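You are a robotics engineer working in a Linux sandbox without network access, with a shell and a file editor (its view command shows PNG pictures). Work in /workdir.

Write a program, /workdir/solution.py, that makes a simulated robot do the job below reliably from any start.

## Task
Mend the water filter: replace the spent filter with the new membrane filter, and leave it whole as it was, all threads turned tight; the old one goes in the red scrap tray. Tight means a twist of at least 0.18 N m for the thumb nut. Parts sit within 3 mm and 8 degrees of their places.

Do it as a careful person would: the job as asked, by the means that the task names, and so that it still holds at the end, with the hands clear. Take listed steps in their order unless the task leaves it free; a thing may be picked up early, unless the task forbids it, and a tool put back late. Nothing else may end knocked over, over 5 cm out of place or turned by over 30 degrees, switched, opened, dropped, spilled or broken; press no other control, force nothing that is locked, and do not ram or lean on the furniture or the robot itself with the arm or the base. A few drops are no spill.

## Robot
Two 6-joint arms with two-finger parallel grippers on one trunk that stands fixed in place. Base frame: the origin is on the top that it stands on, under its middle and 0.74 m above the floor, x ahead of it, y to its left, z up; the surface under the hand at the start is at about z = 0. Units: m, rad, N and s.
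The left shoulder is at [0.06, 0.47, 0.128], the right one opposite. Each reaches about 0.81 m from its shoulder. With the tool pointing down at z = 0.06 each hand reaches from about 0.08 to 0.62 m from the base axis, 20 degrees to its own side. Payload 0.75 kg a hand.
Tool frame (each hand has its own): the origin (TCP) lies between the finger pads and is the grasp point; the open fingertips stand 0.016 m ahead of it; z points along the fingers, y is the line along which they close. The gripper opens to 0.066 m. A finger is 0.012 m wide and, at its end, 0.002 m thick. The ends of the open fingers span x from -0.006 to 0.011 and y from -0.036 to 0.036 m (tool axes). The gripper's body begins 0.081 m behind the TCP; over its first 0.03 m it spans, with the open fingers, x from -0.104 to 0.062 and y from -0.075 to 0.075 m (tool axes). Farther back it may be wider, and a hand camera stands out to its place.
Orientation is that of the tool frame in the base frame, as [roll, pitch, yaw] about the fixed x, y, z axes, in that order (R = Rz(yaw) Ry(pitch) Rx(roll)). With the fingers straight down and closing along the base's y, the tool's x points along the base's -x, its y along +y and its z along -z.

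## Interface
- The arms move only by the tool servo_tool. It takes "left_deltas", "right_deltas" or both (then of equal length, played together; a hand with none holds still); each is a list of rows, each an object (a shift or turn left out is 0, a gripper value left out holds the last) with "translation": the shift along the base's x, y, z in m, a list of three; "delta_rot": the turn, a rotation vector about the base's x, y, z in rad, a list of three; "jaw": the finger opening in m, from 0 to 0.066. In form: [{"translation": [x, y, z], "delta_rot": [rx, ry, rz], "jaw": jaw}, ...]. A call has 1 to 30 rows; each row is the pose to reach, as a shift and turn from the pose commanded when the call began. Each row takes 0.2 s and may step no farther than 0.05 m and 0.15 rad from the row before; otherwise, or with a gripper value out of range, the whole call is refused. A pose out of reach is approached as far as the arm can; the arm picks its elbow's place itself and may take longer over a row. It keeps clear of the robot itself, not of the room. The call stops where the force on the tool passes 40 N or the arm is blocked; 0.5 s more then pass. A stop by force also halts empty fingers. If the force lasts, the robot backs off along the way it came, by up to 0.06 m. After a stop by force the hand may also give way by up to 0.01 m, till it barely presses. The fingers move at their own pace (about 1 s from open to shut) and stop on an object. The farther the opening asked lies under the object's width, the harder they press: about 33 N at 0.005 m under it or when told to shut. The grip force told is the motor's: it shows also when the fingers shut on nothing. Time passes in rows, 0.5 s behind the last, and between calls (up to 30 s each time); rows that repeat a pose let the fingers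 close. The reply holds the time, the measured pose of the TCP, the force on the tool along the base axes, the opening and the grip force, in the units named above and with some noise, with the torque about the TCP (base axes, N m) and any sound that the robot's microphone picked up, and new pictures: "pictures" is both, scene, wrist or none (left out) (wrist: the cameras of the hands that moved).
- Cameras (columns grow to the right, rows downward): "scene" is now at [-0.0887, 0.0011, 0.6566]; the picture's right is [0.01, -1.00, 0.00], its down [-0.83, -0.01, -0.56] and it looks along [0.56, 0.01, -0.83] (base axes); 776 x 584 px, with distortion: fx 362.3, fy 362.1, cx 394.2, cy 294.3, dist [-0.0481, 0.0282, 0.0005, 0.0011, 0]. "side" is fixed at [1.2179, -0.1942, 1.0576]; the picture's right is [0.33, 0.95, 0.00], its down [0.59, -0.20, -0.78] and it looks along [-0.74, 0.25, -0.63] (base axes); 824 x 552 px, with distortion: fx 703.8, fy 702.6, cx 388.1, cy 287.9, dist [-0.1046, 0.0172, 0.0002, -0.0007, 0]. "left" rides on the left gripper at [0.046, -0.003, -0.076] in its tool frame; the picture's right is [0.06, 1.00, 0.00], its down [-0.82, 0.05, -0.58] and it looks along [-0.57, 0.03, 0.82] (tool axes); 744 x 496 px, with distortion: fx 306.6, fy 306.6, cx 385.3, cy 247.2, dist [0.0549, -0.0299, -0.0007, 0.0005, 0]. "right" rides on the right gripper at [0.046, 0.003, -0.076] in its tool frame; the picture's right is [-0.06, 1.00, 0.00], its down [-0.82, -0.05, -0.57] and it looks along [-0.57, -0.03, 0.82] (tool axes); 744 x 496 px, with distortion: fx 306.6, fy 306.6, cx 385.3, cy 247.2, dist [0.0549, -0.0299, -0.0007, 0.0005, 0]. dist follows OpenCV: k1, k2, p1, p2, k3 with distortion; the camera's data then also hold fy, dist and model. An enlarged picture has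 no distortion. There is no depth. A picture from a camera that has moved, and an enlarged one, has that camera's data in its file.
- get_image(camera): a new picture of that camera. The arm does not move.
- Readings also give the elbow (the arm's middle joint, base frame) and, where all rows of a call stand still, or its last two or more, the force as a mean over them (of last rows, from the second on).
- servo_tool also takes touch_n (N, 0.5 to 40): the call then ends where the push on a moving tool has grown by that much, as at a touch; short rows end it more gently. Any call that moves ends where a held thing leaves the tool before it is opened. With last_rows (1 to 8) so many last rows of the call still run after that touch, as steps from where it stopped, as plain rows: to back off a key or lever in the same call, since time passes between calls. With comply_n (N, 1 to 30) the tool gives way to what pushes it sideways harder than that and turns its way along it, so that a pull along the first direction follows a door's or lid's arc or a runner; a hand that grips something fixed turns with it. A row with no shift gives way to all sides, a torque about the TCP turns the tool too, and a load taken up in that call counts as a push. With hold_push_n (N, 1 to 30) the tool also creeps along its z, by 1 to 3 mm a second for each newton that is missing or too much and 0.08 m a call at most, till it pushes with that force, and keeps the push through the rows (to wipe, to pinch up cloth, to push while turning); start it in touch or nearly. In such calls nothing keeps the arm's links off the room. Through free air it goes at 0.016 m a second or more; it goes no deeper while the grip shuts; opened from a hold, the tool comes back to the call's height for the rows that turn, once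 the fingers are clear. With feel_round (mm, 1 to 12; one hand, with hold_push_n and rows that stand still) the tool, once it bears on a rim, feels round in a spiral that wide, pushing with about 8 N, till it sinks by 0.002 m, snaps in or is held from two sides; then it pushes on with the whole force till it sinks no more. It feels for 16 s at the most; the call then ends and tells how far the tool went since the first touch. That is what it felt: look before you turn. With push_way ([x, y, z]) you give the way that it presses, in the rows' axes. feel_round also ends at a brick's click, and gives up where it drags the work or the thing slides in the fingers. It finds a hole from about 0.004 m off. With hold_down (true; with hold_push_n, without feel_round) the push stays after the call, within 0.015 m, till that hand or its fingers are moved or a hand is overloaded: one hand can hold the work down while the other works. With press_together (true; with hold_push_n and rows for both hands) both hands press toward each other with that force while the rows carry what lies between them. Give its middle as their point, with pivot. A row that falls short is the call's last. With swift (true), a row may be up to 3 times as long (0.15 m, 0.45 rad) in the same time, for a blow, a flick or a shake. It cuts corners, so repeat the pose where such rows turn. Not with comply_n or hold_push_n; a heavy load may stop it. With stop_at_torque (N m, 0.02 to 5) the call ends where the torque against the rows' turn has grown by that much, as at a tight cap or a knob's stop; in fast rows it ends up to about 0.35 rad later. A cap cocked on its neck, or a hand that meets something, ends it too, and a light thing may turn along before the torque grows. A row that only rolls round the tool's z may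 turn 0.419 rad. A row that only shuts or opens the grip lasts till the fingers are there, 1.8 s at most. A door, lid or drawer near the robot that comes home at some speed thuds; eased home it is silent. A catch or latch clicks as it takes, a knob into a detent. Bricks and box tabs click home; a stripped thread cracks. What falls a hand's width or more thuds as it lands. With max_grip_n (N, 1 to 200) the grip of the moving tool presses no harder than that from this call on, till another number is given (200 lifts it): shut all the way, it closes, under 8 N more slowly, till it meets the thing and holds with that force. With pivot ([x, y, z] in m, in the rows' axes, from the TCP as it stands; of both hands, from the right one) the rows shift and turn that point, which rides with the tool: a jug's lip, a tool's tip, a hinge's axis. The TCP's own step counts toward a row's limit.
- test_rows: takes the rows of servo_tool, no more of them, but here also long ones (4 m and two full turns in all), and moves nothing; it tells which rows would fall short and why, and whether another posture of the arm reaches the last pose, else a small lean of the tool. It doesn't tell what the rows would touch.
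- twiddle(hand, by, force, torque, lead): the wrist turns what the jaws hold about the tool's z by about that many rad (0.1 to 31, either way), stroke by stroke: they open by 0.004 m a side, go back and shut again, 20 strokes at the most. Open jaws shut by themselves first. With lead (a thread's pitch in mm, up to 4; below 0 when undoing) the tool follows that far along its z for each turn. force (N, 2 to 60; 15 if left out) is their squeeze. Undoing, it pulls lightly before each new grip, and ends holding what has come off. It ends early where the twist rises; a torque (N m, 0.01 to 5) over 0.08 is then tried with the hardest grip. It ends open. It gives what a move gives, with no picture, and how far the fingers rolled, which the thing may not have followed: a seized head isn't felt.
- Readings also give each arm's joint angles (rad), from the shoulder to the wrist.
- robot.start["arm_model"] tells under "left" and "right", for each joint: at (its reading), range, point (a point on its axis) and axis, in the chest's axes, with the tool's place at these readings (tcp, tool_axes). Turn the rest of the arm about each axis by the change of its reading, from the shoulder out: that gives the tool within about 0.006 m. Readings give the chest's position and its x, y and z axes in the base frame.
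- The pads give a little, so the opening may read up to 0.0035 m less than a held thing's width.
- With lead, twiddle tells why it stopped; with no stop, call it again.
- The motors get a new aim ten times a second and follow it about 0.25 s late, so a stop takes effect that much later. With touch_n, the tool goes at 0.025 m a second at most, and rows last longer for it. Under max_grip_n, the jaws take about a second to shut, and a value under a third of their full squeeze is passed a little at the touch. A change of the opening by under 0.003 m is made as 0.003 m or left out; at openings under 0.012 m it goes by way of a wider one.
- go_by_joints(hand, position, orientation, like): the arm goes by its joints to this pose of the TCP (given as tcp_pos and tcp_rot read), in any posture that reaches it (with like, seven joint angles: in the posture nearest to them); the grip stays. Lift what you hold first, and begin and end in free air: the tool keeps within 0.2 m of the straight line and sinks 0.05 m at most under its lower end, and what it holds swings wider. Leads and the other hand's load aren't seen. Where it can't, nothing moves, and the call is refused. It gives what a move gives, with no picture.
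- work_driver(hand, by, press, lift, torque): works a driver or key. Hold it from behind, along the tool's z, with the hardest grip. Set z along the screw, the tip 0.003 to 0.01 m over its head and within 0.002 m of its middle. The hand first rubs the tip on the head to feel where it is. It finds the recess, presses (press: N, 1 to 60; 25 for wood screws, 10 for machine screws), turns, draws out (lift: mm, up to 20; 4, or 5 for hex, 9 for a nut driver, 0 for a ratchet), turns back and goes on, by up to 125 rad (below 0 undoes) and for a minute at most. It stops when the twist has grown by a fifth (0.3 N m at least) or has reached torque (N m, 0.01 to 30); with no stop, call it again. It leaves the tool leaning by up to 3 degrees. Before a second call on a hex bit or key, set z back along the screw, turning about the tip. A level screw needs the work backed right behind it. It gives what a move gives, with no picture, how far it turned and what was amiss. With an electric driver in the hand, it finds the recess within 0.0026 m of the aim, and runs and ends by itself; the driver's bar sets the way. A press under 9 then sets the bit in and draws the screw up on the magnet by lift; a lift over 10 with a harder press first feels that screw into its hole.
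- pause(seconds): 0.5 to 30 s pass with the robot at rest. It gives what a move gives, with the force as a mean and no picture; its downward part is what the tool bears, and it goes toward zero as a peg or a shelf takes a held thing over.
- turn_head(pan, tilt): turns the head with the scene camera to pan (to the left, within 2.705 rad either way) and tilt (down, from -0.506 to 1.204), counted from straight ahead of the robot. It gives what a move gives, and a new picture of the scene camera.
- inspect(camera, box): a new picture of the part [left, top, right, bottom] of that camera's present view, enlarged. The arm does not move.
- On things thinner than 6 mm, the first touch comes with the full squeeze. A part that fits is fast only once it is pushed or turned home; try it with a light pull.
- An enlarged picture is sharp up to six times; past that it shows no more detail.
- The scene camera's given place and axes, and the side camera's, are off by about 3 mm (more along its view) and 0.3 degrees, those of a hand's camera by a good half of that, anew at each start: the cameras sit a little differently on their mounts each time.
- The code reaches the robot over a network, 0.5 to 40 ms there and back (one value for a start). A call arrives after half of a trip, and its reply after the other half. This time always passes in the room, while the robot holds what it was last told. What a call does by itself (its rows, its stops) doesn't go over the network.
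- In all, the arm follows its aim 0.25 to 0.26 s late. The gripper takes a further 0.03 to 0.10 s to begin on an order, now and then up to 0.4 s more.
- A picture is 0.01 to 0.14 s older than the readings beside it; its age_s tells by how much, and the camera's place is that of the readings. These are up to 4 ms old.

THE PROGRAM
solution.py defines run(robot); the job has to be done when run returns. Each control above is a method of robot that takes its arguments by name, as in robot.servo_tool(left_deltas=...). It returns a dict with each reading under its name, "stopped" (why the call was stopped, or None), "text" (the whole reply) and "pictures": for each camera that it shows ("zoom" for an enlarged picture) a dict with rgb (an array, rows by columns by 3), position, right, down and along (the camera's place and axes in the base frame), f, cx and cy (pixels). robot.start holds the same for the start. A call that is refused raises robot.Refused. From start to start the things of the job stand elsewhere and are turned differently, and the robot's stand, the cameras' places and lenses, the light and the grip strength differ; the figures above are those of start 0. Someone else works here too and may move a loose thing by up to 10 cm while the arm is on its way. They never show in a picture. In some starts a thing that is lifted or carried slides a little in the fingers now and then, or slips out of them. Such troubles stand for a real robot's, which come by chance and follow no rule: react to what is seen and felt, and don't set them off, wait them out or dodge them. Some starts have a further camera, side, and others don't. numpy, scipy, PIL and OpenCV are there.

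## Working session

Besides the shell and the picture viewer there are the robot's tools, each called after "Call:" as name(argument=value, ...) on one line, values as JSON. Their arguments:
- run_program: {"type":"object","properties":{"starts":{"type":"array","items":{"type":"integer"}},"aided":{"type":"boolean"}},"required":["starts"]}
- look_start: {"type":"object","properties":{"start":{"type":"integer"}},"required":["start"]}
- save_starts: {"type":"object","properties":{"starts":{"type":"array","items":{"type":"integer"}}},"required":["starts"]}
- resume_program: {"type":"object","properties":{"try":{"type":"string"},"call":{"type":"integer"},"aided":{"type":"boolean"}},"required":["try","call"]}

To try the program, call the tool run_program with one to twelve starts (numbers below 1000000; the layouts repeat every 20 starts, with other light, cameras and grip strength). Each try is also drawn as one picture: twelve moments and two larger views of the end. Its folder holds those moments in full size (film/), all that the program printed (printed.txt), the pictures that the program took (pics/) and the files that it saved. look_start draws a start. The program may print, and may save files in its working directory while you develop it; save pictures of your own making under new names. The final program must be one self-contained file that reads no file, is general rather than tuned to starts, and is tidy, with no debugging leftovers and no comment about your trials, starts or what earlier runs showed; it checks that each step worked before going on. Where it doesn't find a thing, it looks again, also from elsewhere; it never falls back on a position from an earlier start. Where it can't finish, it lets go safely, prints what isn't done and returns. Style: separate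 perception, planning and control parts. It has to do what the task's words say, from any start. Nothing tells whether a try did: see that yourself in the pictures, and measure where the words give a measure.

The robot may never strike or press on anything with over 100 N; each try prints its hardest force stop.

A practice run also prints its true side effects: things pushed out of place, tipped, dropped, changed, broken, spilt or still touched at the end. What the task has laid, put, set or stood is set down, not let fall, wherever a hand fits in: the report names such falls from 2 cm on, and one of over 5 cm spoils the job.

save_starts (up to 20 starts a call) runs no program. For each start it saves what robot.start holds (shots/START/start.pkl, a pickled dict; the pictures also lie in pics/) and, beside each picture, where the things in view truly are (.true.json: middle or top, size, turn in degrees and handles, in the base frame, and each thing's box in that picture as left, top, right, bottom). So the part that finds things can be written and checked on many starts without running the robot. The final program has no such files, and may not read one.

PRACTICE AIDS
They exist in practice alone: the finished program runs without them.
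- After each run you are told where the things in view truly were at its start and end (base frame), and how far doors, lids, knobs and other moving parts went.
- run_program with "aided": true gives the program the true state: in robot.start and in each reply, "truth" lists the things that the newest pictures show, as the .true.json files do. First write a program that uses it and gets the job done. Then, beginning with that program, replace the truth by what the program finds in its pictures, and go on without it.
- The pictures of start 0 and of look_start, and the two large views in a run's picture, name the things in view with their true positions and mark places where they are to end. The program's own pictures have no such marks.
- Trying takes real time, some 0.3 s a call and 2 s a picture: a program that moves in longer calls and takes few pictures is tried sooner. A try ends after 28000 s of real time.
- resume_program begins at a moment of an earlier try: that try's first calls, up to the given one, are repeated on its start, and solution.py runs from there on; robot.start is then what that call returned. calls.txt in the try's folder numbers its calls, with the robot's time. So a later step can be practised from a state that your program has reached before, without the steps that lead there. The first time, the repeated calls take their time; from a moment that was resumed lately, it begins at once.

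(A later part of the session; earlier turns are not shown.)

```bash
cd /workdir && for s in $(seq 144 155); do echo "== $s $(cmp -s solution.py runs/031_start$s/solution.py && echo same_file)"; tail -n 6 runs/031_start$s/printed.txt | cut -c1-220; done
```

```text
== 144 same_file
The right thumb nut is tight: 0.33 N m.
The left thumb nut is tight: 0.33 N m.
The water filter is mended.
== 145 same_file
The right thumb nut is tight: 0.36 N m.
The left thumb nut is tight: 0.34 N m.
The water filter is mended.
== 146 same_file
While trying to put the spent filter in the scrap tray: the fingers do not get down round the spent filter.
The right thumb nut is tight: 0.33 N m.
The left thumb nut is tight: 0.35 N m.
The water filter is mended.
== 147 same_file
The right thumb nut is tight: 0.37 N m.
While trying to screw the left thumb nut tight: the left arm was stopped in row 3 (left hand): the held thing left the tool; the commanded pose is now the measured one.
The left thumb nut is tight: 0.35 N m.
The water filter is mended.
== 148 same_file
The right thumb nut is tight: 0.31 N m.
The left thumb nut is tight: 0.36 N m.
The water filter is mended.
== 149 same_file
The right thumb nut is tight: 0.33 N m.
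The left thumb nut is tight: 0.32 N m.
While trying to push the left pipe link on: the left pipe link is not seen in its place.
While trying to push the left pipe link on: the left hand has no free way to [0.315 0.059 0.225].
The water filter is mended.
== 150 same_file
The right thumb nut is tight: 0.32 N m.
The left thumb nut is tight: 0.32 N m.
The water filter is mended.
== 151 same_file
The right thumb nut is tight: 0.33 N m.
The left thumb nut is tight: 0.33 N m.
The water filter is mended.
== 152 same_file
The right thumb nut is tight: 0.34 N m.
The left thumb nut is tight: 0.35 N m.
The water filter is mended.
== 153 same_file
While trying to put the clamp bar back: the right hand has no free way to [ 0.16  -0.022  0.069].
While trying to put the clamp bar back: the right hand has no free way to [ 0.16  -0.022  0.069].
While trying to put the clamp bar back: the right hand has no free way to [ 0.16  -0.022  0.069].
While trying to put the clamp bar back: the right hand has no free way to [ 0.16  -0.022  0.069].
While trying to put the clamp bar back: the right hand has no free way to [ 0.16  -0.022  0.069].
Not done: put the clamp bar back; put the right thumb nut on; screw the right thumb nut tight; put the left thumb nut on; screw the left thumb nut tight; push the left pipe link on; push the right pipe link on; clear the
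== 154 same_file
The right thumb nut is tight: 0.33 N m.
The left thumb nut is tight: 0.32 N m.
The water filter is mended.
== 155 same_file
While trying to lift the clamp bar off: the right arm was stopped in row 5 (right hand): the held thing left the tool; the commanded pose is now the measured one.
The right thumb nut is tight: 0.34 N m.
The left thumb nut is tight: 0.33 N m.
The water filter is mended.
```

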